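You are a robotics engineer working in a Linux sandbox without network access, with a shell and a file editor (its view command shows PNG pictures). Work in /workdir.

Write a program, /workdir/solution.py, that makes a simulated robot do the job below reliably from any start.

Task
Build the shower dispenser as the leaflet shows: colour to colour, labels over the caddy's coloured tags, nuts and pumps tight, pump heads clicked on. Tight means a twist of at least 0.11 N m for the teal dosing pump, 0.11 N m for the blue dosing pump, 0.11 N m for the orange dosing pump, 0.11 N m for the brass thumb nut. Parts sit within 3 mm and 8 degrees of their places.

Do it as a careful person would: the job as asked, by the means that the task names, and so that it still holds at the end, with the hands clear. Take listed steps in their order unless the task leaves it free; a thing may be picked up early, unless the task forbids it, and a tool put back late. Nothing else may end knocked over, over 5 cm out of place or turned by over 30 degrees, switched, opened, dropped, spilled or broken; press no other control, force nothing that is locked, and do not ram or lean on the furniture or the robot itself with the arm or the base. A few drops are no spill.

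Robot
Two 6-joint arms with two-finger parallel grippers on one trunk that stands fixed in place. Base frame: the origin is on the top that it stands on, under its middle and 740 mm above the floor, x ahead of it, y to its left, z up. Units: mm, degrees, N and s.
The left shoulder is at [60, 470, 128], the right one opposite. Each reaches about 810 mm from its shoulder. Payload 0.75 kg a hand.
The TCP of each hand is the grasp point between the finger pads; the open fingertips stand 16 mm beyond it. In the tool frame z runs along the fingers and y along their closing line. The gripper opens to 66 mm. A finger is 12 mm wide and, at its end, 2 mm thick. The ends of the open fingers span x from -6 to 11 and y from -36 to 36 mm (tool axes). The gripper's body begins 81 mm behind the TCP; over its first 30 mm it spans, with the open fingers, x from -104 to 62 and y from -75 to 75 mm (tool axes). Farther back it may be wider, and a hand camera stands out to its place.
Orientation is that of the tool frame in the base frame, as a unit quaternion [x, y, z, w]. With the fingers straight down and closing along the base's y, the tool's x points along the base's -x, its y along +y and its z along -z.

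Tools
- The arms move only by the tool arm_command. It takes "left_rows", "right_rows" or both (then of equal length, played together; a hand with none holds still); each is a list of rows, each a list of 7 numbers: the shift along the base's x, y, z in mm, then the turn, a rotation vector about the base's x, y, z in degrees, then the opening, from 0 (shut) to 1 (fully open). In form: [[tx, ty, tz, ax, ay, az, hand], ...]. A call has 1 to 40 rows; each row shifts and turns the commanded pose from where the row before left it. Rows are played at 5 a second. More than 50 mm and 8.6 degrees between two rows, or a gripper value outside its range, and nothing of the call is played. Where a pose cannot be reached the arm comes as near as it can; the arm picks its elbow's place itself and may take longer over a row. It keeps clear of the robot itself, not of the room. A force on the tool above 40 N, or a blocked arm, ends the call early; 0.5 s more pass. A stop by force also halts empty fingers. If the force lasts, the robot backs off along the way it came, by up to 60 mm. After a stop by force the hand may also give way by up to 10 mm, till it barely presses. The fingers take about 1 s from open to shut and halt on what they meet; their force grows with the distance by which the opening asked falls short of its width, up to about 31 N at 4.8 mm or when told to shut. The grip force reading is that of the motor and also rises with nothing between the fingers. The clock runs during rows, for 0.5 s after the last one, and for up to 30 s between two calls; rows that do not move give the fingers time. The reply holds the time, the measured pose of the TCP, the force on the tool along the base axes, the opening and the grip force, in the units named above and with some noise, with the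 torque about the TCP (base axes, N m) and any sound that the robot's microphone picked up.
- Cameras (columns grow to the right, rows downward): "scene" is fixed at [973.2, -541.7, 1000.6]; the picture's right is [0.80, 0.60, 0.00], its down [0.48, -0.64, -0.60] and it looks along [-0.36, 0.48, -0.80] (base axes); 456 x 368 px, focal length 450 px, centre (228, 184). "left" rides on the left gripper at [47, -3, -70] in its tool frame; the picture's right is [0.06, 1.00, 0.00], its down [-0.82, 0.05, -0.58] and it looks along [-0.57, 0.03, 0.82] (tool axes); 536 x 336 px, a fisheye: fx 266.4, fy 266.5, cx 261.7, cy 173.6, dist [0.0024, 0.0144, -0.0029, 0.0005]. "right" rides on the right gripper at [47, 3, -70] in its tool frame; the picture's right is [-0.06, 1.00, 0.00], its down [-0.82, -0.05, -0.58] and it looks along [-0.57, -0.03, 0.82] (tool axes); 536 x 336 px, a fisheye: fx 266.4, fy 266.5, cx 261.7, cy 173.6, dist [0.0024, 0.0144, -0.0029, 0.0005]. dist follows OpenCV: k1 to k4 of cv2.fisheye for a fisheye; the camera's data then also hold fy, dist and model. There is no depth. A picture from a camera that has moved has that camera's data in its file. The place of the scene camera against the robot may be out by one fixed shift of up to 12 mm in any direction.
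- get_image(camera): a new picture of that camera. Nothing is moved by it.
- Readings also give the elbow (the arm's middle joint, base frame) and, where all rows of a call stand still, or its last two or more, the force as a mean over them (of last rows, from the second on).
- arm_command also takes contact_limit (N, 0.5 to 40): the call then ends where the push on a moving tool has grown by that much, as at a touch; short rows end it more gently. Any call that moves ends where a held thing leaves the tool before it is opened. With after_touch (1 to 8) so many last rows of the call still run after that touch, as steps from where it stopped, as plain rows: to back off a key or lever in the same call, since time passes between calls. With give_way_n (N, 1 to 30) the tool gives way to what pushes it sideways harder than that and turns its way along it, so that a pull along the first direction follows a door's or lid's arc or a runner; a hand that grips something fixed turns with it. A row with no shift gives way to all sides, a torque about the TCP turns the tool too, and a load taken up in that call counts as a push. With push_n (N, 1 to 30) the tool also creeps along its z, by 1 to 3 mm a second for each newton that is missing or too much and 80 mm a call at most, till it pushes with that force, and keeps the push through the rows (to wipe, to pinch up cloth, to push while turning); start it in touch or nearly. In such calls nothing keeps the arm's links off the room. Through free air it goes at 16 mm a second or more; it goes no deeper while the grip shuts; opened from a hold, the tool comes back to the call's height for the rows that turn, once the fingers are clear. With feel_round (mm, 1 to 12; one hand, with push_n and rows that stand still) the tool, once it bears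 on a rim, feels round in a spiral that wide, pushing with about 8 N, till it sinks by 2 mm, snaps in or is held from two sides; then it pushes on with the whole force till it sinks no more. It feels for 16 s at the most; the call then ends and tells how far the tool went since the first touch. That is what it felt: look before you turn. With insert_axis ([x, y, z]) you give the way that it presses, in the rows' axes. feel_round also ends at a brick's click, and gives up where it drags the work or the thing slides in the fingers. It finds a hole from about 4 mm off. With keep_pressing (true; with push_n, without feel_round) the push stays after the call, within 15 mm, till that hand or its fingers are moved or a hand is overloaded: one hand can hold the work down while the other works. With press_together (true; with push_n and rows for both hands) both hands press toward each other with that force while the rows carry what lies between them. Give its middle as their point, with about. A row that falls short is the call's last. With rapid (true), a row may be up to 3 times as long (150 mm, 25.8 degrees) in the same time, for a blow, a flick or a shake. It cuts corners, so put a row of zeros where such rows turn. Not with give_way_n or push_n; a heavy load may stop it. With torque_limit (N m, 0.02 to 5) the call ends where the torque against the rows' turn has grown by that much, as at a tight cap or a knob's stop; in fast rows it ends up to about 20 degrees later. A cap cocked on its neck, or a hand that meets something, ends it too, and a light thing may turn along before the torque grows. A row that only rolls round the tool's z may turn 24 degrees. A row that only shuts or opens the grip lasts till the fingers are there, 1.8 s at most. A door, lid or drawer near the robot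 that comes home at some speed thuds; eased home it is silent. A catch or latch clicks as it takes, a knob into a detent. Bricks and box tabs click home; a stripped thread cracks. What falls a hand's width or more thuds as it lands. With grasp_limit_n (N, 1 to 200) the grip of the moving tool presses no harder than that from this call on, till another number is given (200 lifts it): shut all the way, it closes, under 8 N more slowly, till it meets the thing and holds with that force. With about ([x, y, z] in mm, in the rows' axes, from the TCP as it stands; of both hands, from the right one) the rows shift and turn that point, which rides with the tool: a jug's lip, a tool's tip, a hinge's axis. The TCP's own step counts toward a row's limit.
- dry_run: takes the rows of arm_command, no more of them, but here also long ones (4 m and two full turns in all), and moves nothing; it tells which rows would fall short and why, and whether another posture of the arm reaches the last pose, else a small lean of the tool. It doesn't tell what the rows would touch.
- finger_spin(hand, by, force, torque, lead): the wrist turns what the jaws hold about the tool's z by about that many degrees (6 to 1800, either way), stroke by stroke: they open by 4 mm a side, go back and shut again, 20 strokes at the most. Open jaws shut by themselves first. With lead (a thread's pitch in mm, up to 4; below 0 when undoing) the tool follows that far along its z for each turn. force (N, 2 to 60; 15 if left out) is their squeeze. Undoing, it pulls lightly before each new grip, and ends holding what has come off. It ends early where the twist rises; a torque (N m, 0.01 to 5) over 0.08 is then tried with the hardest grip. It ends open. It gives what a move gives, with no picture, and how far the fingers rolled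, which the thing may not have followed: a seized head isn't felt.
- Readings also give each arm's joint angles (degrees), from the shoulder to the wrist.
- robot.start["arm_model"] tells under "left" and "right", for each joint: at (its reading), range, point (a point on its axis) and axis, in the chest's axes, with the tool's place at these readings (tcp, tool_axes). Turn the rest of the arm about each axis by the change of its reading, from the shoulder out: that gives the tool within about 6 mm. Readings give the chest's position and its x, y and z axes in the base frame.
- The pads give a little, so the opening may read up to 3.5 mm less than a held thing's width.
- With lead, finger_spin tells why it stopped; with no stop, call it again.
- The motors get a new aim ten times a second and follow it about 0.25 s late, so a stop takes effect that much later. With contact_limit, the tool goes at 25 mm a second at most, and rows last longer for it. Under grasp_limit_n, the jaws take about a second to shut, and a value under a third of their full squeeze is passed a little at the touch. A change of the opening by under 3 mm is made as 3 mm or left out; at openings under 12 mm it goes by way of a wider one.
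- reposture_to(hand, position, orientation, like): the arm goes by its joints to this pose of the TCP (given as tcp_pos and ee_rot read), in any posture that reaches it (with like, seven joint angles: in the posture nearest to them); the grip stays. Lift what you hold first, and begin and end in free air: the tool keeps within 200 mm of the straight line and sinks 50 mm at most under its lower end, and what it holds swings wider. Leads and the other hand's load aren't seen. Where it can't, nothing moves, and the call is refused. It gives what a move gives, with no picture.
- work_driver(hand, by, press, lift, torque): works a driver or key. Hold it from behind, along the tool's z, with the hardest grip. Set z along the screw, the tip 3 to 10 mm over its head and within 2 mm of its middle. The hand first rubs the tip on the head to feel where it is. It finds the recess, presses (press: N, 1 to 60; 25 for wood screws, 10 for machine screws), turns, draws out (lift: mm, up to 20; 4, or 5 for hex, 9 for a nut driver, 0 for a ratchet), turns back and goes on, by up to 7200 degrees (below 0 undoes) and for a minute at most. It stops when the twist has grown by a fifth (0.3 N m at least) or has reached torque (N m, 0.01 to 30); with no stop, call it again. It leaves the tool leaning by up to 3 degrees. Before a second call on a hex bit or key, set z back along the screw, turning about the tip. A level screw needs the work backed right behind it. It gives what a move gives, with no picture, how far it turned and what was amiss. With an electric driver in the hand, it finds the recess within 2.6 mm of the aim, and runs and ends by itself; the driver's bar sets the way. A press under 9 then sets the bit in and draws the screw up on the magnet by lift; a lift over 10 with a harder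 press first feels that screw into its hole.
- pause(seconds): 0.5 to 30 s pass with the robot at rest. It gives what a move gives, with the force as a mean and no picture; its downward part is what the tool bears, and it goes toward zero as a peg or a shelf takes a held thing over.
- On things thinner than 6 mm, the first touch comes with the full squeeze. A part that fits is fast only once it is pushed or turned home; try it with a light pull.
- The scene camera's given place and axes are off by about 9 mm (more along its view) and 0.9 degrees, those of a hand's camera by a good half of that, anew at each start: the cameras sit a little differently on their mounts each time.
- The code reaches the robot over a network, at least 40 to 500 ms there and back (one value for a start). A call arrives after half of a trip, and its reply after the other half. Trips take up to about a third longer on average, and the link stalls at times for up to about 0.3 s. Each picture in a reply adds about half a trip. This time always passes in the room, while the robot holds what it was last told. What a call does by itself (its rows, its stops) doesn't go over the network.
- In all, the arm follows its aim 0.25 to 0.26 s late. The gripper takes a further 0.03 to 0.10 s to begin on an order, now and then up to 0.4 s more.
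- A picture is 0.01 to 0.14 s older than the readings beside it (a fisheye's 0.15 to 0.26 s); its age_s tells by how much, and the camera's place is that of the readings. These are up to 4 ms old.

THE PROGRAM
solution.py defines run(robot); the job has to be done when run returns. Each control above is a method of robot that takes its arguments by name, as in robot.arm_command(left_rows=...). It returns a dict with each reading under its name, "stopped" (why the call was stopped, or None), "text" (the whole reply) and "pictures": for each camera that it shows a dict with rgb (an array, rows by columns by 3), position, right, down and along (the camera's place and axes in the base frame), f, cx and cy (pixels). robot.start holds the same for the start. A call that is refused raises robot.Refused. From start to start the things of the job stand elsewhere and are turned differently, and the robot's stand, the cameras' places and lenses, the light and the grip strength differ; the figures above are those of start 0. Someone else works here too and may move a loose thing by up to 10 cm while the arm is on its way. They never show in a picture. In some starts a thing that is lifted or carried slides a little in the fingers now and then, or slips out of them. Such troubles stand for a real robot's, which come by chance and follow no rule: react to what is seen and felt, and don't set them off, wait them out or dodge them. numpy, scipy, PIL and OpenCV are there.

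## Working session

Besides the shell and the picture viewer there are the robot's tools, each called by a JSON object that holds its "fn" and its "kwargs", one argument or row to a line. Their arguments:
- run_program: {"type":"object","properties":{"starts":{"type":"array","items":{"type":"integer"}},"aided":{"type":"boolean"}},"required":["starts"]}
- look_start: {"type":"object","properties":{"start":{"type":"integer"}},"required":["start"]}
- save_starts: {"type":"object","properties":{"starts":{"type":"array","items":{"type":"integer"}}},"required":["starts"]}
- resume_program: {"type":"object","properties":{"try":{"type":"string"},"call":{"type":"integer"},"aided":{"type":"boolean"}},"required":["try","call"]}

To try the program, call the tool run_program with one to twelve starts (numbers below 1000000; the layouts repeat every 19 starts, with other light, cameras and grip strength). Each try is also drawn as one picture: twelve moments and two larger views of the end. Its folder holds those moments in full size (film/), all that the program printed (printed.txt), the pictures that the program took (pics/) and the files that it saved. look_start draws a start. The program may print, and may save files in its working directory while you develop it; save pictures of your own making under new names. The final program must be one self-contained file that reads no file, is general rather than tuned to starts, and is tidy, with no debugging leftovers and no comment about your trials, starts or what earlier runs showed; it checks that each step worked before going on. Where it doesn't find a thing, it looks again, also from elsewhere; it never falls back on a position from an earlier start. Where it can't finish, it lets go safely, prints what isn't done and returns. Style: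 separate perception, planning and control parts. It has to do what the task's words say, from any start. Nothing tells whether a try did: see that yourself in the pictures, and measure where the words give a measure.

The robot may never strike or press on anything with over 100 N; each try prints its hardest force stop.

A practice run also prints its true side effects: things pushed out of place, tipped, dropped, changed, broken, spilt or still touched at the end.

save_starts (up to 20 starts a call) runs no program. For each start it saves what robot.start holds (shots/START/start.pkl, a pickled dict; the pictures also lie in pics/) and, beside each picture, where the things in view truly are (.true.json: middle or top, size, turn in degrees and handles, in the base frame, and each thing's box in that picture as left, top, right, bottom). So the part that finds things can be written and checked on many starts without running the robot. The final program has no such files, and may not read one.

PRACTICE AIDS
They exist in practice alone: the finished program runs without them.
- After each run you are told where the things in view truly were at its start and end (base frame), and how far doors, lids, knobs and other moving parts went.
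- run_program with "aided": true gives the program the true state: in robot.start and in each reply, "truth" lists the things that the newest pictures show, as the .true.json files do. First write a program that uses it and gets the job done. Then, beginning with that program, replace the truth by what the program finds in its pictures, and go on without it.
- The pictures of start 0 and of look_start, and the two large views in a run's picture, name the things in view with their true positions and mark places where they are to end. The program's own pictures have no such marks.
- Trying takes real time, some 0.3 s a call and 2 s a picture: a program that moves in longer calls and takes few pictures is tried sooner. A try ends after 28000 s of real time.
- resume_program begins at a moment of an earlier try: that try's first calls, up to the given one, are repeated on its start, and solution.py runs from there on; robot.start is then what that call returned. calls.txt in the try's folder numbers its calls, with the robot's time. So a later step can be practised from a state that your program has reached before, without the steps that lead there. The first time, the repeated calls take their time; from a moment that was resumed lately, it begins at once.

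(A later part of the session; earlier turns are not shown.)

```bash
cd /workdir/dev; cat plan.py grasp.py
```

```text
from eyes import *
# ======================================================================================
# Planning: postures, routes and viewpoints
# ======================================================================================

NEVER = math.inf


def reach_cost(arm, T):
    """For a tool pose, or a stack of them: a cost for coming near the ends of the joints' ranges, the stretched arm
    or the straight wrist."""
    q = arm.model.rough_joints(T)
    low, high = np.array([-150, -90, 42, -65, 30, -145]), np.array([150, 62, 155, 65, 105, 145])
    strain = np.maximum(np.maximum(low - q, q - high), 0) @ (1, 1, 0.7, 0.2, 0.6, 0.4)
    return np.where(within_limits(q, 5), strain, NEVER)[()]


def ranked(options, surcharge, count=1000):
    """The best few of some (cost, option) pairs, as (cost, detail), once surcharge(option), which is dear to work
    out, has added its (cost, detail) to them."""
    best = []
    for cost, option in sorted(options, key=lambda pair: pair[0]):
        if cost >= (best[-1][0] if len(best) == count else NEVER):
            break
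        extra, detail = surcharge(option)
        if cost + extra < NEVER:
            best = sorted(best + [(cost + extra, detail)], key=lambda pair: pair[0])[:count]
    return best


def cheapest(options, surcharge):
    return (ranked(options, surcharge, 1) or [(NEVER, None)])[0]


def rises(arm, q):
    """Ways up from a posture, as (cost, waypoints). Where the arm runs out of reach, it leans the tool outward or
    draws it in."""
    T, ways = arm.model.tool(q), [(0, [q])]
    outward = unit((T[:3, 3] - SHOULDER[arm.side]) * (1, 1, 0))
    for give in (np.r_[0, 0, 0, 3 * np.cross(outward, Z)], np.r_[-10 * outward, 0, 0, 0]):
        way, given = [q], 0
        for height in range(30, 241, 30):
            for given in range(given, 16):
                higher = arm.model.rough_joints(stepped(shifted(T, height * Z), given * give))
                if within_limits(higher, 2) and higher[2] > min(q[2], 32) - 3:
                    break
            if not within_limits(higher) or np.abs(higher - way[-1]).max() > 40:
                break
            way = way + [higher]
            if height in (30, 60, 120, 180, 240) and (given or give[3:].any()):
                ways.append((height + 4 * given, way))
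    return ways + [(100 + 9 * angle, [q, q - angle * np.eye(6)[1]]) for angle in (13, 24, 36) if q[1] - angle > -85]


def route(arm, room, goal):
    """Joint waypoints that take the arm, with its load, clear of the room to the goal."""
    def measure(q):
        T = arm.model.tool(q)
        load = room.gap(moved(T @ arm.grip, shape_spheres(arm.load.shape))) if arm.load else room.FAR
        return min(room.arm_gap(arm.side, q, T, max(arm.width, arm.opening)), load), T[:3, 3]

    ends = [measure(arm.q), measure(goal)]

    @functools.lru_cache(None)
    def shortfall(a, b):
        worst = 0.0
        for q in np.linspace(a, b, 2 + int((np.abs(np.subtract(a, b)) / (2, 2, 3, 5, 4, 8)).max())):
            gap, place = measure(q)
            worst = max(worst, min([18] + [g - 1 + 0.15 * length(place - p) for g, p in ends]) - gap)
            if worst > 10:
                return NEVER
        return worst

    def danger(way):
        worst = 0.0
        for a, b in zip(way, way[1:]):
            worst = max(worst, shortfall(tuple(a), tuple(b)) if worst < NEVER else worst)
        return 60 * worst, way[1:]

    ups, downs = rises(arm, arm.q), rises(arm, goal)
    _, way = cheapest([(c + d, up + down[::-1]) for c, up in ups for d, down in downs], danger)
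    if way is None:
        raise Setback(f"no clear way for the {arm.side} arm")
    return way


def looking_at(arm, target, distance, outward, sideways, roll, aside=0.0):
    """The tool's pose, with these leans (away from the shoulder, and across) and this roll, in which the camera
    sees a target just over the fingertips, or that many degrees to the side."""
    R = rz(azimuth(target - SHOULDER[arm.side])) @ ry(-outward) @ rx(sideways) @ ry(180) @ rz(roll)
    return pose(R, target - R @ apply(arm.model.mount(), distance * unit(ry(aside) @ (0, -0.27, 1))))


def best_stand(arm, room, options):
    """The best of some (cost, tool pose) pairs that is clear of the room, as (cost, joint angles)."""
    def crowding(T):
        q = arm.model.rough_joints(T)
        return (0 if room.arm_gap(arm.side, q, T, FULL_OPENING) > 20 else NEVER), q

    return cheapest([(cost + 0.3 * reach_cost(arm, T), T) for cost, T in options], crowding)


def viewpoint(arm, room, target, distance, outward, sideways, roll):
    """Joint angles from which the camera sees a target as nearly as may be in the wanted way; None if there are none."""
    return best_stand(arm, room, [(abs(more) + farther / 3, looking_at(arm, target, distance + farther, outward + more, sideways, roll))
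                                  for more in (0, 8, 16, 24, 34, 45, -10, -20) for farther in (0, 40, 90)])[1]


def vantage(arms, world, subject, target, direction, distance):
    """An arm and joint angles from which its camera has a free sight of a target on the subject, from about this
    direction. None if there are none."""
    room, others, best = Room(world.placed()), world.placed(subject), (NEVER, None, None)
    near = [(shape, inv(T)) for shape, T in others if length(apply(T, shape.middle) - target) < shape.radius + distance]
    points = target + 12 * np.array([X, -X, Y, -Y, Z])
    for arm in arms:
        options = []
        for posture in itertools.product((-15, 0, 15, 30, 50), range(-40, 41, 20), range(-150, 151, 30), (-35, 0, 35)):
            T = looking_at(arm, target, distance, *posture)
            eye = apply(T, arm.model.mount()[:3, 3])
            off = angle_between(eye - target, direction)
            if off < 50 and reach_cost(arm, T) < NEVER:
                hidden = sum(shape.hides(apply(back, eye), apply(back, points)).sum() for shape, back in near)
                options.append((off + 0.1 * abs(posture[3]) + 12 * hidden, T))
        best = min(best, (*best_stand(arm, room, options), arm), key=lambda option: option[0])
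    return None if best[0] == NEVER else (best[2], best[1])
from plan import *
# ======================================================================================
# Planning: grasps and places
# ======================================================================================

STAND_OFF, SET_DOWN_RISE = 55.0, 25.0

# The tool's pose in the part's frame, and the part's width there.
Grasp = collections.namedtuple("Grasp", "G width")
# Who takes a part and how, the opening to come with, and the shifts that draw it clear.
Hold = collections.namedtuple("Hold", "arm grasp opening way_out")


def backed(T, distance):
    return T @ pose(p=-distance * Z)


def grasps(kind, T, floor):
    """(cost, grasp) for the ways in which the fingers can hold a part that lies at T."""
    for grip, lean in itertools.product(kind.grips, range(-150, 151, 10)):
        for heading in grip.headings:
            G = pose(rz(heading) @ ry(180 + lean), grip.height * Z) @ pose(p=-PAD_MIDDLE * X)
            tilt, roll = angle_between((T @ G)[:3, 2], -Z), math.degrees(math.asin(min(abs((T @ G)[2, 1]), 1)))
            if tilt > 75 or roll > 35:
                continue
            back = 0.0
            for frame, lowest, opening in ((G, grip.lowest if abs(lean) <= 90 else -NEVER, grip.width),
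                                           (T @ G, floor + 2.5, grip.width + 9)):
                fingers = moved(frame, finger_spheres(round(opening)))
                back = max(back, (lowest - (fingers[:, 2] - fingers[:, 3]).min()) / max(-frame[2, 2], 0.05))
            if back <= 11:
                cost = grip.cost + (tilt / 20) ** 2 + min(abs(lean) / 25, 3) ** 2 + (roll / 10) ** 2 + (back / 6) ** 3
                yield cost, Grasp(backed(G, back), grip.width)


def access(arm, room, T, width):
    """The cost of coming to a grasp, or leaving it, along the fingers, and the opening to do it with."""
    def tightness(opening):
        q = arm.model.rough_joints(T)
        if room.arm_gap(arm.side, q, T, opening) < 0.3:
            return NEVER, opening
        gap = min(room.hand_gap(shifted(backed(T, back), 5 * Z), opening) for back in (0, 15, 35, STAND_OFF))
        return (NEVER if gap < 2 else 3 * max(0.0, min(6.5, (opening - width) / 2 - 1) - gap)), opening

    extra = 0.5 * reach_cost(arm, backed(T, STAND_OFF))
    return cheapest([(extra + cost, min(width + margin, FULL_OPENING)) for cost, margin in ((0, 16), (6, 9))], tightness)


def way_out(arm, room, T, grasp, shape):
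    """The cost of drawing a grasped part clear of its surroundings till it can go straight up, and the shifts."""
    load = moved(inv(grasp.G), shape_spheres(shape))

    def gap(shift):
        return min(room.hand_gap(shifted(T, shift), grasp.width), room.gap(moved(shifted(T, shift), load)))

    def scraping(way):
        corners, start, gone = [np.zeros(3), *way, way[-1] + 100 * Z], gap(np.zeros(3)), 0.0
        for a, b in zip(corners, corners[1:]):
            count = 1 + int(length(b - a) / 12)
            for shift in np.linspace(a, b, count + 1)[1:]:
                gone += length(b - a) / count
                if gap(shift) < min(start + 0.15 * gone, 5) - 1:
                    return NEVER, way
        return 0.5 * max(reach_cost(arm, shifted(T, shift)) for shift in way), way

    behind = azimuth(-T[:3, 2]) if T[2, 2] > -0.98 else azimuth(SHOULDER[arm.side] - T[:3, 3])
    ways = [(0, [22 * Z])] + [(4 + far / 15 + abs(turn) / 30 + 20 / up, [up * Z, up * Z + far * rz(behind + turn) @ X])
                              for far in (35, 70, 110) for turn in (0, -40, 40, -90, 90) for up in (22, 8)]
    return cheapest(ways, scraping)


def best_target(arm, world, part, grasp, targets, rise):
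    """The cost of the best of some target poses for a part that is held like this and let down from that
    height, and that pose."""
    eye = inv(arm.model.mount()) @ inv(grasp.G)
    ahead = apply(eye, -rise * Z)
    blind = 5 * (abs(ahead[1]) > 0.55 * ahead[2])

    def crowding(T):
        room, tool = Room(world.placed(part) + [(part.shape, T)]), T @ grasp.G
        cost = access(arm, room, tool, grasp.width)[0]
        if cost < NEVER:
            room = Room(world.placed(part))
            gap = min(room.hand_gap(shifted(tool, up * Z), grasp.width) for up in np.linspace(10, rise, 4))
            cost += NEVER if gap < 3 else 2 * max(0.0, 10 - gap)
        return cost, T

    tools = np.array(targets) @ grasp.G
    return cheapest(zip(blind + reach_cost(arm, tools) + 0.5 * reach_cost(arm, pose(p=rise * Z) @ tools), targets), crowding)


def holds(arms, world, part):
    """(cost, hold) for each way to take a part from where it lies, the best first."""
    around, with_part = Room(world.placed(part)), Room(world.placed())

    def taking(option):
        arm, grasp = option
        coming, opening = access(arm, with_part, part.T @ grasp.G, grasp.width)
        lifted = coming < NEVER and part is not world.caddy
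        leaving, way = way_out(arm, around, part.T @ grasp.G, grasp, part.shape) if lifted else (0, [])
        return coming + leaving, Hold(arm, grasp, opening, way)

    return ranked([(cost + reach_cost(arm, part.T @ grasp.G), (arm, grasp))
                   for cost, grasp in grasps(part.kind, part.T, world.floor(part.heart())) for arm in arms], taking)


def plan_transfer(world, part, choices, targets, rise):
    """The best of some holds for taking a part to one of the targets, as (cost, (hold, target))."""
    def placing(hold):
        cost, target = best_target(hold.arm, world, part, hold.grasp, targets, rise)
        return cost, (hold, target)

    return cheapest(choices, placing)


def free_places(world, part, keep_out):
    """Poses in which a part can rest on the bare table, well clear of everything."""
    room, spheres = Room(world.placed(part) + keep_out, -NEVER), shape_spheres(part.shape)
    poses = (world.resting(part.kind, part.kind.rests[0], (x, y), heading) for x in range(300, 601, 50)
             for y in range(-540, 541, 45) if room.gap(np.array([(x, y, 10, 25.0)])) > 20 for heading in range(0, 360, 30))
    return [T for T in poses if room.gap(moved(T, spheres)) > 20 and apply(T, spheres[:, :3])[:, 0].max() < 650]


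def distinct(options, key):
    """Of some (cost, option) pairs, the cheapest for each value of key(option)."""
    return list({key(option): (cost, option) for cost, option in sorted(options, key=lambda pair: -pair[0])}.values())


def plan_staging(arms, world, part, choices, targets, rise, keep_out):
    """The best way to set a part down on the table, so that it can be taken on from there to one of the targets
    with another grasp, as (cost, (hold, resting pose))."""
    places = np.array(free_places(world, part, keep_out))

    def attitude(option):
        return option[0].side, option[1].width, *np.round(5 * (places[0] @ option[1].G)[2, :3])

    def placing(option):
        return best_target(option[0], world, part, option[1], targets, rise)[0], option

    def least(options):
        return np.min([np.full(len(places), NEVER)] + [cost + reach_cost(o[0], places @ o[1].G) for cost, o in options], axis=0)

    def both_ways(k):
        room = Room(world.placed(part) + keep_out + [(part.shape, places[k])])
        onward = cheapest([(cost + reach_cost(arm, places[k] @ grasp.G), (arm, room, places[k] @ grasp.G, grasp.width))
                           for cost, (arm, grasp) in seconds], lambda option: access(*option))[0]
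        cost, plan = plan_transfer(world, part, firsts, [places[k]], SET_DOWN_RISE) if onward < NEVER else (NEVER, None)
        return cost + onward - bound[k], plan

    options = [(cost, (arm, grasp)) for cost, grasp in grasps(part.kind, places[0], 0) for arm in arms]
    firsts = distinct(choices, attitude)
    seconds = distinct(ranked(options if part.kind.period else distinct(options, attitude), placing), attitude)
    bound = least(firsts) + least(seconds)
    far = np.linalg.norm(places[:, :2, 3] - part.T[:2, 3], axis=1)
    return cheapest(sorted(zip(bound + far / 60, range(len(places))))[:80], both_ways)


def alike(T, period):
    """The poses that serve as well as T."""
    return [T @ pose(rz(turn)) for turn in range(0, 360, period or 15)]


def screwing_pose(point, heading):
    return pose(rz(heading) @ ry(180), point)


def screwing_cost(arm, point):
    """The cost of holding the tool straight down at a point, and a little over it."""
    heading = azimuth(point - SHOULDER[arm.side])
    return sum(reach_cost(arm, screwing_pose(point + up * Z, heading)) for up in (0, 18))


def footprint_gaps(T, things):
    """How far each thing is from the footprint of the caddy at T."""
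    base = Shape(5)
    base.boxes = np.array([[0, 0, 0, 133, 39.5, 400, 0]])
    room = Room([(base, T)])
    return [room.distances(apply(t.T, t.shape.points)).min() for t in things]


def caddy_places(arms, world):
    """(cost, pose, parts in the way) for places of the caddy at which the arms reach straight down to every screw."""
    screws = [(x, 0, NECK_TOP + 8) for x in SOCKETS + STUDS]
    fixed = [t for t in [world.leaflet] + world.trays if t.T is not None]
    loose = [t for t in world.things(world.caddy, *fixed) if t.seat is None]
    here, yaw, places = world.caddy.T, azimuth(world.caddy.T[:, 0]), []
    parts_side = np.sign(np.mean([t.T[1, 3] for t in world.pumps + world.heads if t.T is not None]))
    square = 90 + 180 * round((yaw - 90) / 180)
    for x, y, turn in itertools.product(range(330, 451, 8), range(-64, 65, 8), (0, -8, 8, -16, 16)):
        T = pose(rz(square + turn), (x, y, 0))
        cost = sum(min(screwing_cost(arm, apply(T, screw)) for arm in arms) for screw in screws)
        if cost < NEVER:
            gaps = footprint_gaps(T, fixed)
            cost += sum(NEVER if gap < 8 else max(0, 25 - gap) for gap in gaps)
        if cost < NEVER:
            way = [stepped(here, s * step_between(here, T)) for s in (0.33, 0.66)]
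            on_the_way = np.min([footprint_gaps(P, fixed + loose) for P in way], axis=0)
            blocking = [t for t, passing, near in zip(loose, on_the_way[len(fixed):], footprint_gaps(T, loose))
                        if passing < 12 or near < 30]
            if on_the_way[:len(fixed)].min(initial=NEVER) > 6:
                cost += 12 * len(blocking) - 0.12 * parts_side * y + 0.15 * abs(square + turn - yaw)
                places.append((cost, T, blocking))
    return sorted(places, key=lambda place: place[0])
```

```bash
cd /workdir/dev; cat eyes.py
```

```text
from calib import *
# ======================================================================================
# Perception: finding things
# ======================================================================================

CELL = 4.0
TABLE = np.stack(np.meshgrid(np.arange(200, 800, CELL), np.arange(-720, 720, CELL), indexing="ij"), -1)


def in_the_way(view, others, point, radius):
    """Those of the placed shapes that may hide something within radius of the point, in the camera's frame."""
    back = inv(view.camera)
    ray, near = apply(back, point), []
    for shape, T in others:
        middle = apply(back @ T, shape.middle)
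        if length(middle - ray * np.clip(middle @ ray / (ray @ ray), 0, 1)) < shape.radius + radius:
            near.append((shape, back @ T))
    return near


def in_plain_sight(view, points, others):
    seen = view.sees(view.pixels_of(points))
    local = apply(inv(view.camera), points)
    for shape, T in in_the_way(view, others, points.mean(0), np.ptp(points, axis=0).max()):
        seen &= ~shape.hides(inv(T)[:3, 3], apply(inv(T), local))
    return seen


def best_views(views, point, radius, others, count):
    """The views that show most of what lies round a point, and show it largest."""
    points = point + radius * np.array([(0, 0, 0), X, -X, Y, -Y, 0.5 * Z])
    worth = [in_plain_sight(v, points, others).mean() ** 2 * v.focal[0] / (length(v.camera[:3, 3] - point) + 150)
             for v in views]
    return [views[k] for k in np.argsort(worth)[::-1][:count] if worth[k] > 0]


def search(views, shape, poses, shifts, step, others):
    """The best of the poses, each moved by each shift, with its agreement with the pictures (up to 1)."""
    total, count = np.zeros((2, len(poses), len(shifts)))
    for view in views:
        back = inv(view.camera)
        hiding = in_the_way(view, others, apply(poses[0], shape.middle), shape.radius)
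        for k, T in enumerate(poses):
            t, c = match_shifts(view, shape, back @ T, shifts @ back[:3, :3].T, step, hiding)
            total[k] += t
            count[k] += c
    scores = total / (count + 0.25)
    k, j = np.unravel_index(scores.argmax(), scores.shape)
    return shifted(poses[k], shifts[j]), scores[k, j]


def level_shifts(reach, step):
    return np.array([(a, b, 0) for a in grid(reach, step) for b in grid(reach, step)])


def turn_step(shape, step):
    return math.degrees(1.5 * step / shape.radius)


def turned(T, yaw, pivot):
    """A pose turned about the upright through a point of its own."""
    return pose(rz(yaw) @ T[:3, :3], apply(T, pivot)) @ pose(p=-pivot)


def narrow(views, shape, T, reach, turn, others):
    """Searches round a pose on the level, in ever finer steps."""
    step = max(reach / 6, 1.5)
    while True:
        poses = [turned(T, yaw, shape.middle) for yaw in grid(turn, turn_step(shape, step))]
        T, score = search(views, shape, poses, level_shifts(reach, step), step, others)
        if step <= 2.5:
            return T, score
        reach, turn, step = 1.2 * step, min(turn, turn_step(shape, step)), step / 2.5


def sightings(views, shape, T, sigma, slack, others, good=0.45):
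    """Fits the shape, which is within slack of the pose T, to each picture that shows enough of it."""
    found = []
    for view in views:
        middle = apply(T, shape.middle)
        spread = np.clip(slack * view.focal[0] / length(view.camera[:3, 3] - middle), 1.5, 7)
        seen = sight(view, shape, inv(view.camera) @ T, sigma, spread, in_the_way(view, others, middle, shape.radius))
        if seen and seen.quality > good and seen.count >= 20:
            found.append(seen)
    return found


def rest_sigma(kind, T):
    """How far a resting thing's pose may be from a guess, as a twist in its own frame."""
    if not upright(T) or kind is BAR:
        return np.r_[np.abs(T[:3, :3].T) @ (5, 5, 2), (3, 1, 3) if kind is BAR else (6, 6, 1)]
    return np.array([5, 5, 0.7, 0.3, 0.3, 6 if kind.period else 0.1])


def open_table(view, others, height):
    """Where over the table, at that height, none of the placed shapes stands in the camera's way."""
    mask, eye = np.ones(TABLE.shape[:2], np.uint8), view.camera[:3, 3]
    for corners in (apply(T, outline) for shape, T in others for outline in shape.outlines):
        if corners[:, 2].max() > height + 10:
            rays = np.c_[corners[:, :2], corners[:, 2].clip(height, eye[2] - 20)] - eye
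            shadow = eye[:2] + rays[:, :2] * (height - eye[2]) / rays[:, 2:]
            cells = np.round((shadow - TABLE[0, 0]) / CELL).astype(np.int32)
            cv2.fillConvexPoly(mask, cv2.convexHull(cells[:, ::-1].copy()), 0)
    return mask


def spots(views, thing, others):
    """Places on the table that stand out in a part's colour, the most striking first."""
    points = np.dstack([TABLE, np.full(TABLE.shape[:2], thing.kind.rests[0].height + 2.0)]).astype(np.float32)
    size, total, count = thing.kind.bulk / 6, 0.0, 0.0
    for view in views:
        local = apply(inv(view.camera), points).astype(np.float32)
        pixels = view.project(local)
        seen = view.sees(pixels).astype(np.float32)
        level = seen * sample(view.painted(thing.paint, 1.0), pixels)
        near, wide = (cv2.GaussianBlur(level, (0, 0), s) / (cv2.GaussianBlur(seen, (0, 0), s) + 0.01)
                      for s in (size, 4 * size))
        weight = seen * np.minimum(view.focal[0] / np.linalg.norm(local, axis=2), 1) ** 2
        weight *= open_table(view, others, points[0, 0, 2])
        total, count = total + weight * np.sqrt(np.maximum(near - wide, 0)), count + weight
    score = cv2.GaussianBlur((total / (count + 0.1)).astype(np.float32), (0, 0), 1)
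    peaks = np.argwhere((score == cv2.dilate(score, np.ones((9, 9)))) & (score > 0.15))
    return [points[i, j].astype(float) for i, j in sorted(peaks, key=lambda p: -score[tuple(p)])]


def face_picture(view, T, middle, width, height, others):
    """An upright patch that faces the -y of the pose T, as a view shows it: its colours, where it is in plain sight,
    and the view's pixels to the millimetre across it."""
    points = apply(T, np.stack(np.meshgrid(grid(width / 2, 1.5), [0], grid(height / 2, 1.5)), -1)[0] + middle)
    ray = view.camera[:3, 3] - apply(T, middle)
    facing = -unit(ray) @ T[:3, 1]
    seen = np.zeros(points.shape[:2], bool)
    if facing > 0.15:
        seen = in_plain_sight(view, points.reshape(-1, 3), others).reshape(seen.shape)
    return sample(view.rgb, view.pixels_of(points)), seen, facing * view.focal[0] / length(ray)


def print_evidence(colours, seen, resolution):
    """How strongly a face's picture shows print (above 0) or a plain surface (below 0)."""
    mask = cv2.erode(seen.astype(np.uint8), np.ones((5, 5), np.uint8)).astype(np.float32)
    if mask.mean() < 0.4:
        return 0.0
    fine, coarse = (cv2.GaussianBlur(np.log(colours + 12) * mask[..., None], (0, 0), s)
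                    / (cv2.GaussianBlur(mask, (0, 0), s)[..., None] + 1e-6) for s in (1, 4))
    detail = np.percentile(np.abs(fine - coarse)[mask > 0].max(1), 70)
    return float(np.clip(3 * math.log(detail / 0.055 + 1e-6), -2, 2)) * min(1.0, resolution / 0.3)


class Eyes:
    """Takes pictures, keeps the models of arms and cameras true, and tells the world where things are."""

    def __init__(self, robot, world, arms):
        self.robot, self.world, self.arms = robot, world, arms
        self.scene = SceneModel()
        self.groups = []

    def view(self, picture, arm=None):
        view = View(picture)
        view.model = arm.model if arm else self.scene
        if arm:
            view.joints = (arm.q + joints_near(arm.side, view.given @ inv(arm.model.given_mount), arm.q)) / 2
            view.weight, view.opening = weight_torques(arm.side, view.joints), arm.width
        else:
            view.doubt = (2.0, 0.1)
        self.place(view)
        return view

    def take(self, arm=None):
        time.sleep(0.2)
        name = arm.side if arm else "scene"
        return self.view(self.robot.get_image(camera=name)["pictures"][name], arm)

    def place(self, view):
        """Sets a view's camera by its model, and blanks out the hand's own fingers."""
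        view.camera = view.model.camera(view)
        if view.model is not self.scene:
            view.fingers = finger_shape(round(view.opening, 1))
            view.blank(apply(inv(view.model.mount()), np.array(view.fingers.outlines)))

    def recalibrate(self, views):
        poses = calibrate([arm.model for arm in self.arms] + [self.scene], self.groups)
        self.groups = [(T, sigma, seen) for T, (_, sigma, seen) in zip(poses, self.groups)]
        for view in views:
            self.place(view)
        return poses

    def learn_fingers(self, views):
        """Finds where each hand's camera sits against its fingers."""
        shifts = np.array(list(itertools.product(grid(12, 2), grid(12, 2), grid(15, 3))))
        for arm in self.arms:
            found, guess = [], inv(arm.model.mount())
            for view in (v.unblanked() for v in views if v.model is arm.model and len(found) < 4):
                scores = match_shifts(view, view.fingers, guess, shifts @ guess[:3, :3].T, 2)[0]
                start = guess @ pose(p=shifts[scores.argmax()])
                seen = sight(view, view.fingers, guess, (8, 8, 12, 0.5, 0.5, 0.8), 5, start=start)
                found += [seen] if seen and seen.quality > 0.7 else []
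            self.groups.append((None, np.ones(6), found))
        self.recalibrate(views)

    def learn_arms(self, views):
        """Calibrates arms and cameras on pictures of the caddy, which stands on the table."""
        caddy, found = self.world.caddy, {}
        self.groups.append(None)
        for reach, view in itertools.product((45, 8), views):
            if best_views([view], caddy.heart(), 60, [], 1):
                T, _ = narrow([view], caddy.shape, caddy.T, reach, reach / 4.5, [])
                seen = sightings([view], caddy.shape, T, (8, 8, 12, 4, 4, 4), 8 if reach > 10 else 3, [], 0.55)
                if seen and seen[0].count > 80:
                    found[id(view)] = seen[0]
                    self.groups[-1] = (caddy.T, np.array([30, 30, 0.1, 0.02, 0.02, 5]), list(found.values()))
                    caddy.T = levelled(self.recalibrate(views)[-1])
        if not found:
            self.groups.pop()
        return {arm.side: sum(s.view.model is arm.model and s.misfit < 6 for s in found.values()) for arm in self.arms}

    def learn_from_parts(self, views):
        """Carries the calibration on over the table, with the things that were found there."""
        found = [t for t in self.world.things(self.world.caddy, self.world.leaflet) if t.seen]
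        self.groups += [(t.T, rest_sigma(t.kind, t.T) * (3, 3, 1, 1, 1, 1) if upright(t.T) else rest_sigma(t.kind, t.T), t.seen)
                        for t in found]
        for thing, T in zip([self.world.caddy] + found, self.recalibrate(views)[-len(found) - 1:]):
            thing.T = T

    def fit(self, thing, T, views, slack=3.0):
        """Fits a loose thing near the pose T: its pose, the sightings, and how well the pictures bear it out."""
        others, sigma = self.world.placed(thing), rest_sigma(thing.kind, T)
        views = best_views(views, apply(T, thing.kind.heart), thing.kind.bulk, others, 5)
        guess, seen = T, []
        for width in (slack, 1.0):
            seen = sightings(views, thing.shape, T, sigma, width, others)
            T = fuse(guess, sigma, seen)
        proof = search(views[:3], thing.shape, [T], np.zeros((1, 3)), 1.5, others)[1] if seen else 0.0
        return T, seen, proof

    def leads(self, thing, views, seeds, reach):
        """The best fit of a loose thing round each promising seed, in any way that it can lie."""
        kind, others = thing.kind, self.world.placed(thing)
        step, rough, fits = min(reach / 2.6, 0.25 * kind.bulk + 2.5, 14), [], []
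        for seed in seeds:
            near = best_views(views, np.r_[seed[:2], kind.rests[0].height], max(reach / 2, kind.bulk), others, 3)
            for rest in kind.rests if near else ():
                headings = np.linspace(0, rest.period, 1 + int(rest.period / turn_step(thing.shape, step)), endpoint=False)
                poses = [self.world.resting(kind, rest, seed, heading) for heading in headings]
                T, score = search(near, thing.shape, poses, level_shifts(reach, step), step, others)
                rough.append((score * rest.odds, T, near, rest))
        rough.sort(key=lambda lead: -lead[0])
        for _, T, near, rest in (lead for lead in rough[:7] if lead[0] > 0.5 * rough[0][0]):
            T, _ = narrow(near, thing.shape, T, 1.2 * step, turn_step(thing.shape, step), others)
            T, seen, proof = self.fit(thing, T, views)
            fits.append((proof * rest.odds, T, seen))
        return fits

    def find(self, things, views, seeds=None, reach=None):
        """Searches the pictures for loose things, round the seeds or wherever their colours show, and gives each
        place to the thing that fits it best. Things that are not found are left without a pose."""
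        fits = []
        for thing in things:
            thing.T, thing.proof = None, 0.0
        for thing in things:
            starts = seeds
            if seeds is None:
                starts = spots(views, thing, self.world.placed())
                starts = [p for p in starts if not self.world.taken(p, 0.4 * thing.kind.bulk)][:7]
            fits += [(*fit, thing) for fit in self.leads(thing, views, starts, reach or 0.9 * thing.kind.bulk)]
        for proof, T, seen, thing in sorted(fits, key=lambda fit: -fit[0]):
            heart = apply(T, thing.kind.heart)
            if thing.T is None and proof > 0.2 and not (thing.kind in PART_KINDS and self.world.taken(heart, 0.4 * thing.kind.bulk)):
                thing.T, thing.seen, thing.proof = T, seen, proof

    def read_tags(self, views):
        """Turns the caddy's frame so that the tags are on its -y, and notes each colour's socket, if they show."""
        world, options = self.world, []
        for T in (world.caddy.T, world.caddy.T @ pose(rz(180))):
            levels = []
            for x in SOCKETS:
                faces = [face_picture(view, T, TAG + x * X, 34, 8, world.placed(world.caddy)) for view in views]
                colours = np.concatenate([colours[seen] for colours, seen, _ in faces])
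                weights = np.concatenate([np.full(seen.sum(), resolution ** 2) for _, seen, resolution in faces])
                levels.append({c: paintness(c, colours) @ weights / (weights.sum() + 5) for c in COLOURS})
            options += [([level[c] for level, c in zip(levels, order)], T, order) for order in itertools.permutations(COLOURS)]
        options.sort(key=lambda option: -sum(option[0]))
        levels, T, order = options[0]
        if min(levels) > 0.12 and sum(levels) - sum(options[1][0]) > 0.3:
            world.caddy.T, world.socket = T, dict(zip(order, SOCKETS))

    def read_label(self, bottle, views):
        """Turns a bottle's frame so that its label is on its -y. Returns the poses of the faces that are in doubt."""
        faces, others = [bottle.T @ pose(rz(90 * k)) for k in range(4)], self.world.placed(bottle)
        evidence = np.array([sum(print_evidence(*face_picture(view, T, LABEL, 26, 72, others)) for view in views)
                             for T in faces])
        order = np.argsort(-evidence)
        bottle.T = faces[order[0]]
        doubtful = [faces[k] for k in order if evidence[k] > evidence[order[0]] - 1.6]
        return doubtful if len(doubtful) > 1 else []

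    def refit(self, thing, shape, guess, sigma, views, reach, turn):
        """The pose of a shape that has moved by no more than reach and turn from a guess; None if it does not show."""
        others = self.world.placed(thing, *(self.world.fitted() if thing is self.world.caddy else ()))
        T, _ = narrow(views, shape, guess, reach, turn, others)
        seen = []
        for slack in (2.5, 1.0):
            seen = sightings(views, shape, T, sigma, slack, others)
            T = fuse(guess, sigma, seen)
        self.proof = search(views, shape, [T], np.zeros((1, 3)), 1.5, others)[1] if seen else 0.0
        return T if self.proof > 0.25 else None

    def check(self, thing, views, reach=8.0):
        """Whether a thing is still where it was thought to be; its pose is set to what these views show."""
        sigma = rest_sigma(thing.kind, thing.T)
        turn = math.degrees(reach / thing.shape.radius) if thing.kind.period or not upright(thing.T) else 0
        T = self.refit(thing, thing.shape, thing.T, sigma, views, reach, turn)
        if T is not None:
            thing.T = T
        return T is not None

    def check_caddy(self, views):
        """Follows the caddy, with all that is fitted to it, in case it has been shifted."""
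        world = self.world
        for reach in (8, 45):
            T = self.refit(world.caddy, world.assembly(), levelled(world.caddy.T), (reach, reach, 0.7, 0.2, 0.2, reach / 2),
                           views, reach, reach / 3)
            if T is not None:
                world.put_caddy(T)
                return True
        return False

    def check_load(self, arm, view):
        """Whether the hand's camera sees its load; arm.grip is set to how the load lies in the fingers."""
        part, tool, bare = arm.load, inv(arm.model.mount()), view.unblanked()
        fingers, pads = [(view.fingers, tool)], pose(p=(PAD_MIDDLE, 0, 5))
        sigma = spread_about(inv(arm.grip) @ pads, (4, 0.5, 4, 1, 6, 1.5))
        for reach, swing in ((4.5, 6), (15, 36)):
            shifts = np.array([(a, 0, b) for a in grid(reach, 1.5) for b in grid(reach, 1.5)]) @ tool[:3, :3].T
            poses = [tool @ pads @ pose(ry(a)) @ inv(pads) @ arm.grip for a in grid(swing, turn_step(part.shape, 2))]
            matches = [match_shifts(bare, part.shape, T, shifts, 1.5, fingers) for T in poses]
            scores = np.array([total / (count + 0.1) for total, count in matches])
            k, j = np.unravel_index(scores.argmax(), scores.shape)
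            seen = sight(bare, part.shape, tool @ arm.grip, sigma, 5, fingers, shifted(poses[k], shifts[j]))
            self.proof = scores.max(), seen and seen.quality
            if seen and seen.quality > 0.55 and scores.max() > 0.25:
                arm.grip = inv(tool) @ seen.fitted
                part.T = arm.tool() @ arm.grip
                return True
        return False
```

```bash
cd /workdir/dev; cat camera.py calib.py
```

```text
from room import *
# ======================================================================================
# Perception: pictures, and fitting shapes to their edges
# ======================================================================================

HUES = {"teal": unit((-0.93, -0.21)), "blue": unit((-0.6, 0.47)), "orange": unit((0.25, -1.0)), "brass": unit((0.25, -1.0))}
OPPONENTS = {"teal": (-1, 0.8, 0.2), "blue": (-0.8, -0.2, 1), "orange": (0.6, 0.4, -1)}


def paintness(paint, rgb):
    """A measure, nearly free of exposure, that is higher on this paint than on what usually surrounds it."""
    red, green, blue = np.moveaxis(np.log(rgb + 12), -1, 0)
    if paint in HUES:
        (u, v), a, b = HUES[paint], red - green, blue - green
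        return np.maximum(a * u + b * v - np.abs(a * v - b * u), 0)
    if paint == "white":
        return np.minimum(np.minimum(red, green), blue)
    if paint in ("dark", "metal"):
        return -np.maximum(np.maximum(red, green), blue)
    return 1.5 * (blue - red)


def sample(image, pixels):
    """Bilinear samples of an image at an array of pixels (rows x columns x 2)."""
    pixels = np.asarray(pixels, np.float32)
    return cv2.remap(image, pixels[..., 0], pixels[..., 1], cv2.INTER_LINEAR, borderMode=cv2.BORDER_REPLICATE)


class View:
    """One picture, its lens, and the place of its camera."""

    def __init__(self, picture):
        self.rgb = np.asarray(picture["rgb"], np.float32)
        self.height, self.width = self.rgb.shape[:2]
        self.focal = np.array([picture["f"], picture.get("fy", picture["f"])], float)
        self.centre = np.array([picture["cx"], picture["cy"]], float) - 0.5
        self.dist = np.asarray(picture["dist"], float) if picture.get("model") == "fisheye" else None
        axes = np.array([picture["right"], picture["down"], picture["along"]], float).T
        self.given = self.camera = pose(Rotation.from_matrix(axes).as_matrix(), picture["position"])
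        self.doubt = (0.4, 0.15)
        self.usable = np.ones((self.height, self.width), bool)
        self.cache = {}

    def bend(self, angle):
        k, a = self.dist.tolist(), angle ** 2
        return angle * (1 + a * (k[0] + a * (k[1] + a * (k[2] + a * k[3]))))

    def project(self, points):
        """Pixels of points given in the camera's frame."""
        flat, depth = points[..., :2], points[..., 2:]
        if self.dist is None:
            scaled = flat / np.maximum(depth, 1e-3)
        else:
            off = np.sqrt(flat[..., :1] ** 2 + flat[..., 1:] ** 2 + 1e-12)
            scaled = flat * (self.bend(np.arctan2(off, depth)) / off)
        return scaled * self.focal.astype(points.dtype) + self.centre.astype(points.dtype)

    def pixels_of(self, points):
        return self.project(apply(inv(self.camera), points))

    def blank(self, bodies):
        """Leaves out the lens's dark corners, and convex bodies given by their corners in the camera's frame."""
        mask = cv2.circle(np.zeros((self.height, self.width), np.uint8), tuple(self.centre.astype(int)), 298, 1, -1)
        for corners in bodies:
            points = np.linspace(corners, np.roll(corners, len(corners) // 2, 0), 5).reshape(-1, 3)
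            cv2.fillConvexPoly(mask, cv2.convexHull(np.round(self.project(points)).astype(np.int32)), 0)
        self.usable = cv2.erode(mask, np.ones((7, 7), np.uint8)) > 0

    def unblanked(self):
        view = copy.copy(self)
        view.usable, view.cache = np.ones_like(self.usable), {}
        return view

    def sees(self, pixels):
        u, v = np.round(pixels[..., 0]).astype(int), np.round(pixels[..., 1]).astype(int)
        inside = (u >= 2) & (v >= 2) & (u < self.width - 2) & (v < self.height - 2)
        return inside & self.usable[v.clip(0, self.height - 1), u.clip(0, self.width - 1)]

    def painted(self, paint, blur):
        if (paint, blur) not in self.cache:
            plain = paintness(paint, cv2.GaussianBlur(self.rgb, (0, 0), 0.7))
            self.cache[paint, blur] = cv2.GaussianBlur(plain.astype(np.float32), (0, 0), blur)
        return self.cache[paint, blur]

    def slopes(self, paint, blur):
        """Per pixel, the direction in which the paint fades (shorter where faint), and whether the pixel counts."""
        if (paint, blur, "slopes") not in self.cache:
            level = self.painted(paint, blur)
            slope = np.dstack([cv2.Sobel(level, cv2.CV_32F, 1, 0), cv2.Sobel(level, cv2.CV_32F, 0, 1)]) / -8
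            slope /= np.sqrt((slope ** 2).sum(2, keepdims=True) + (0.05 / blur) ** 2)
            counts = np.pad(self.usable[2:-2, 2:-2], 2)[..., None].astype(np.float32)
            self.cache[paint, blur, "slopes"] = np.dstack([slope * counts, counts])
        return self.cache[paint, blur, "slopes"]


def visible_edges(view, shape, T, others=(), in_picture=True):
    """Index, pixel and outward pixel normal of the edge samples that show with the shape at T (camera frame).
    The others are (shape, pose) pairs, also in the camera's frame, that may stand in the way."""
    eye = inv(T)[:3, 3]
    to_eye = eye - shape.points
    first, second = (shape.first * to_eye).sum(1) > 0, (shape.second * to_eye).sum(1) > 0
    index = np.flatnonzero(np.where(shape.drawn, first, first != second))
    if in_picture:
        index = index[view.sees(view.project(apply(T, shape.points[index])))]
    index = index[~shape.hides(eye, shape.points[index])]
    for other, place in others:
        back = inv(place)
        index = index[~other.hides(back[:3, 3], apply(back @ T, shape.points[index]))]
    points = shape.points[index]
    pixels = view.project(apply(T, points))
    along = view.project(apply(T, points + 0.1 * shape.tangents[index])) - pixels
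    normals = np.c_[along[:, 1], -along[:, 0]] / np.maximum(np.linalg.norm(along, axis=1, keepdims=True), 1e-9)
    out = shape.second[index] + shape.first[index] * ~shape.drawn[index, None]
    outward = view.project(apply(T, points + 0.1 * out)) - pixels
    return index, pixels, normals * np.where((outward * normals).sum(1) < 0, -1, 1)[:, None]


def match_shifts(view, shape, T, shifts, step, others=(), most=90):
    """For the shape at T moved by each shift (camera frame): the summed agreement of its outline with the picture,
    and the number of samples that count."""
    index, _, normals = visible_edges(view, shape, T, others, in_picture=False)
    chosen = np.linspace(0, len(index) - 1, min(most, len(index))).astype(int)
    wanted = 0.5 * step * view.focal[0] / length(apply(T, shape.middle))
    blur = min((1.0, 1.5, 2.2, 3.3, 5.0, 7.5), key=lambda b: abs(math.log(b / wanted)))
    total, count = np.zeros(len(shifts)), np.zeros(len(shifts))
    for paint in set(shape.paints[index[chosen]]):
        part = chosen[shape.paints[index[chosen]] == paint]
        points = apply(T, shape.points[index[part]]).astype(np.float32) + shifts.astype(np.float32)[:, None]
        found = sample(view.slopes(paint, blur), view.project(points))
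        agreement = found[..., 0] * normals[part, 0] + found[..., 1] * normals[part, 1]
        across = found[..., 0] * normals[part, 1] - found[..., 1] * normals[part, 0]
        total += (agreement ** 2 - across ** 2 if paint == "metal" else agreement * np.abs(agreement)).sum(1)
        count += found[..., 2].sum(1)
    return total / max(len(chosen), 1), count / max(len(chosen), 1)


def edge_offsets(view, pixels, normals, paints, spread):
    """How far along each normal the picture shows the edge (pixels), and how far that is to be believed (0 to 1)."""
    steps = grid(math.ceil(2.5 * spread + 3), 0.5)
    line = pixels[:, None] + steps[:, None] * normals[:, None]
    sideways = normals[:, None, ::-1] * (1, -1)
    colour = sum(sample(view.rgb, line + k * sideways) for k in (-1, 0, 1)) / 3
    light = (colour / 255) ** 1.4
    rise = np.linalg.norm(light[:, 4:-2] - light[:, 2:-4], axis=2)
    clear = np.linalg.norm(np.log((colour[:, 6:] + 25) / (colour[:, :-6] + 25)), axis=2)
    for paint in set(paints) - {"metal"}:
        part = paints == paint
        level = paintness(paint, colour[part])
        clear[part] = np.minimum(clear[part], 2 * (level[:, :-6] - level[:, 6:]))
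        if paint in HUES:
            level = colour[part] @ OPPONENTS[paint] if paint in OPPONENTS else level
            rise[part] = np.maximum(level[:, 2:-4] - level[:, 4:-2], 0)
    before, here, after = rise[:, :-2], rise[:, 1:-1], rise[:, 2:]
    peak = (here > before) & (here >= after)
    places = steps[4:-4] + 0.25 * np.clip((before - after) / np.minimum(before - 2 * here + after, -1e-9), -2, 2)
    odds = peak * np.clip((clear[:, 1:-1] - 0.04) / 0.25, 0, 1.5) * np.exp(-0.5 * (places / spread) ** 2)
    odds *= np.sqrt(here / np.maximum(cv2.dilate(here, np.ones((1, 9))), 1e-9))
    rows, best = np.arange(len(odds)), odds.argmax(1)
    return places[rows, best], odds[rows, best] / (odds.sum(1) + 0.1)


class Sighting:
    """What one picture tells of a shape's pose in the camera's frame: a quadratic in a twist of the pose T."""

    def __init__(self, view, T, information, pull, quality, count):
        self.view, self.T, self.information, self.pull = view, T, information, pull
        self.quality, self.count = quality, count

    def equations(self, shift, turn):
        """Rows A and values b with A @ twist = b at unit noise, where the camera's place is doubtful by so much."""
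        eye = inv(self.T)[:3, 3]
        swing = np.vstack([np.radians(np.cross(eye, np.eye(3))).T, np.eye(3)]) * turn
        doubt = np.diag([shift ** 2] * 3 + [0] * 3) + swing @ swing.T
        soften = np.linalg.inv(np.eye(6) + self.information @ doubt)
        values, vectors = np.linalg.eigh(soften @ self.information)
        root = np.sqrt(np.maximum(values, 1e-9))
        return root[:, None] * vectors.T, vectors.T @ soften @ self.pull / root


def sight(view, shape, guess, sigma, spread=4.0, others=(), start=None):
    """Fits a shape to the edges of one picture. The pose (camera frame) is believed to lie within sigma, a twist in
    the shape's own frame, of the guess; the search begins at start, up to spread pixels off."""
    T = guess if start is None else start
    prior, swell = np.pad(precision(sigma), (0, 1)), 0.0
    prior[6, 6] = 1 / 0.3 ** 2
    for width in np.r_[np.geomspace(spread, 0.9, 3 + int(3 * math.log(spread))), 0.8, 0.8]:
        index, pixels, normals = visible_edges(view, shape, T, others)
        if len(index) < 8:
            return None
        offsets, belief = edge_offsets(view, pixels + swell * normals, normals, shape.paints[index], width)
        points = shape.points[index]
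        moved = [view.project(apply(T @ twist(0.01 * e), points)) for e in np.eye(6)]
        A = np.array([((m - pixels) * normals).sum(1) / 0.01 for m in moved] + [np.ones(len(index))]).T
        weights = belief / (0.4 * width) ** 2 / max(1.0, belief.sum() / 30)
        H, g = A.T @ (A * weights[:, None]), A.T @ (weights * offsets)
        x = np.linalg.solve(H + prior, g - prior @ np.r_[untwist(inv(guess) @ T), swell])
        last, last_swell, T, swell = T, swell, T @ twist(x[:6]), swell + x[6]
    share = H[:6, 6] / (H[6, 6] + prior[6, 6])
    quality = np.mean(np.minimum(belief / 0.7, 1) * (np.abs(offsets - A @ x) < 0.9))
    seen = Sighting(view, last, H[:6, :6] - np.outer(share, H[6, :6]),
                    g[:6] - share * (g[6] - prior[6, 6] * last_swell), quality, len(index))
    seen.fitted = T
    return seen
from camera import *
# ======================================================================================
# Perception: where hands, cameras and things truly are
# ======================================================================================


class ArmModel:
    """Turns joint readings into true poses. Its errors are the joints' offsets, their flex under weight, a twist of
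    the shoulder, the lengths of the two long links, and a twist of the camera on its mount."""

    SIGMA = np.r_[1.5, 1.5, 2, 3, 3, 5,  1e-3, 0.03, 0.15, 0.3, 0.3, 0.4,  4, 4, 2, 0.2, 0.2, 1e-3,  1, 1,
                  4, 4, 7, 0.4, 0.4, 0.4]

    def __init__(self, side, mount):
        self.side, self.given_mount = side, mount
        self.errors = np.zeros(len(self.SIGMA))

    def tool(self, q, errors=None, weight=None):
        e = self.errors if errors is None else errors
        weight = weight_torques(self.side, q) if weight is None else weight
        T, _, points = chain(self.side, q + e[:6] + e[6:12] * weight)
        T = shifted(T, e[18] * unit(points[2] - points[1]) + e[19] * unit(points[3] - points[2]) - points[0])
        return shifted(twist(e[12:18]) @ T, points[0])

    def mount(self, errors=None):
        return self.given_mount @ twist((self.errors if errors is None else errors)[20:])

    def camera(self, view, errors=None):
        return self.tool(view.joints, errors, view.weight) @ self.mount(errors)

    def rough_joints(self, T):
        """Joint readings for a tool pose, or a stack of them, leaving out the smaller errors."""
        shoulder = pose(p=SHOULDER[self.side])
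        return ik(self.side, shoulder @ inv(shoulder @ twist(self.errors[12:18])) @ T) - self.errors[:6]

    def joints_for(self, T):
        """Joint readings at which the tool truly has the pose T; None if it is out of reach."""
        q = self.rough_joints(T)
        for _ in range(2 if within_limits(q) else 0):
            q += np.linalg.solve(jacobian(self.side, q), step_between(self.tool(q), T))
        return q if within_limits(q) else None


class SceneModel:
    """The fixed camera; its errors are a twist of its given place."""

    SIGMA = np.array([10, 10, 15, 0.8, 0.8, 0.8])

    def __init__(self):
        self.errors = np.zeros(6)

    def camera(self, view, errors=None):
        return view.given @ twist(self.errors if errors is None else errors)


def small_twists(poses):
    turns = poses[:, [2, 0, 1], [1, 2, 0]] - poses[:, [1, 2, 0], [2, 0, 1]]
    return np.c_[poses[:, :3, 3], np.degrees(turns / 2)]


def calibrate(models, groups):
    """Sets the models' errors so that all sightings agree, and returns the things' poses. A group is (guess, sigma,
    sightings) of one thing that stood still; without a guess, the sightings are of the fingers."""
    sizes = [len(m.errors) for m in models] + [6] * len(groups)
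    spans = [slice(end - size, end) for size, end in zip(sizes, np.cumsum(sizes))]
    sigma = np.concatenate([m.SIGMA for m in models] + [s for _, s, _ in groups])
    x = np.concatenate([m.errors for m in models] + [np.zeros(6 * len(groups))])
    links = [(s, guess, spans[models.index(s.view.model)], span, s.equations(0.25, 0.08))
             for (guess, _, seen), span in zip(groups, spans[len(models):]) for s in seen]
    for tolerance in (1000, 100, 30, 10, 5, 4, 4):
        H, g, eyes = np.diag(1 / sigma ** 2), x / sigma ** 2, {}
        for s, guess, own, thing, (A, b) in links:
            model, key = s.view.model, (id(s.view), guess is None)
            if key not in eyes:
                nudged = x[own] + 0.01 * np.eye(len(x[own]) + 1, len(x[own]), -1)
                eyes[key] = np.array([inv(model.mount(e) if guess is None else model.camera(s.view, e)) for e in nudged])
            seen = eyes[key] if guess is None else eyes[key] @ guess @ twist(x[thing])
            r = A @ untwist(inv(s.T) @ seen[0]) - b
            J = np.zeros((6, len(x)))
            J[:, own] = A @ small_twists(inv(seen[0]) @ seen[1:]).T / 0.01
            J[:, thing] = 0 if guess is None else A
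            s.misfit = length(r)
            weight = 1 / (1 + r @ r / tolerance ** 2)
            H, g = H + weight * J.T @ J, g + weight * J.T @ r
        x -= np.linalg.solve(H, g)
    for model, span in zip(models, spans):
        model.errors = x[span]
    return [None if guess is None else guess @ twist(x[span]) for (guess, _, _), span in zip(groups, spans[len(models):])]


def fuse(guess, sigma, sightings):
    """The pose of a thing, believed to lie within sigma of the guess, from sightings by cameras of known place."""
    T, prior = guess, precision(sigma)
    equations = [s.equations(*s.view.doubt) for s in sightings]
    for tolerance in (100, 10, 4, 4):
        H, g = prior.copy(), prior @ untwist(inv(guess) @ T)
        for s, (A, b) in zip(sightings, equations):
            r = A @ untwist(inv(s.view.camera @ s.T) @ T) - b
            s.misfit = length(r)
            weight = 1 / (1 + r @ r / tolerance ** 2)
            H, g = H + weight * A.T @ A, g + weight * A.T @ r
        T = T @ twist(-np.linalg.solve(H, g))
    return T
```

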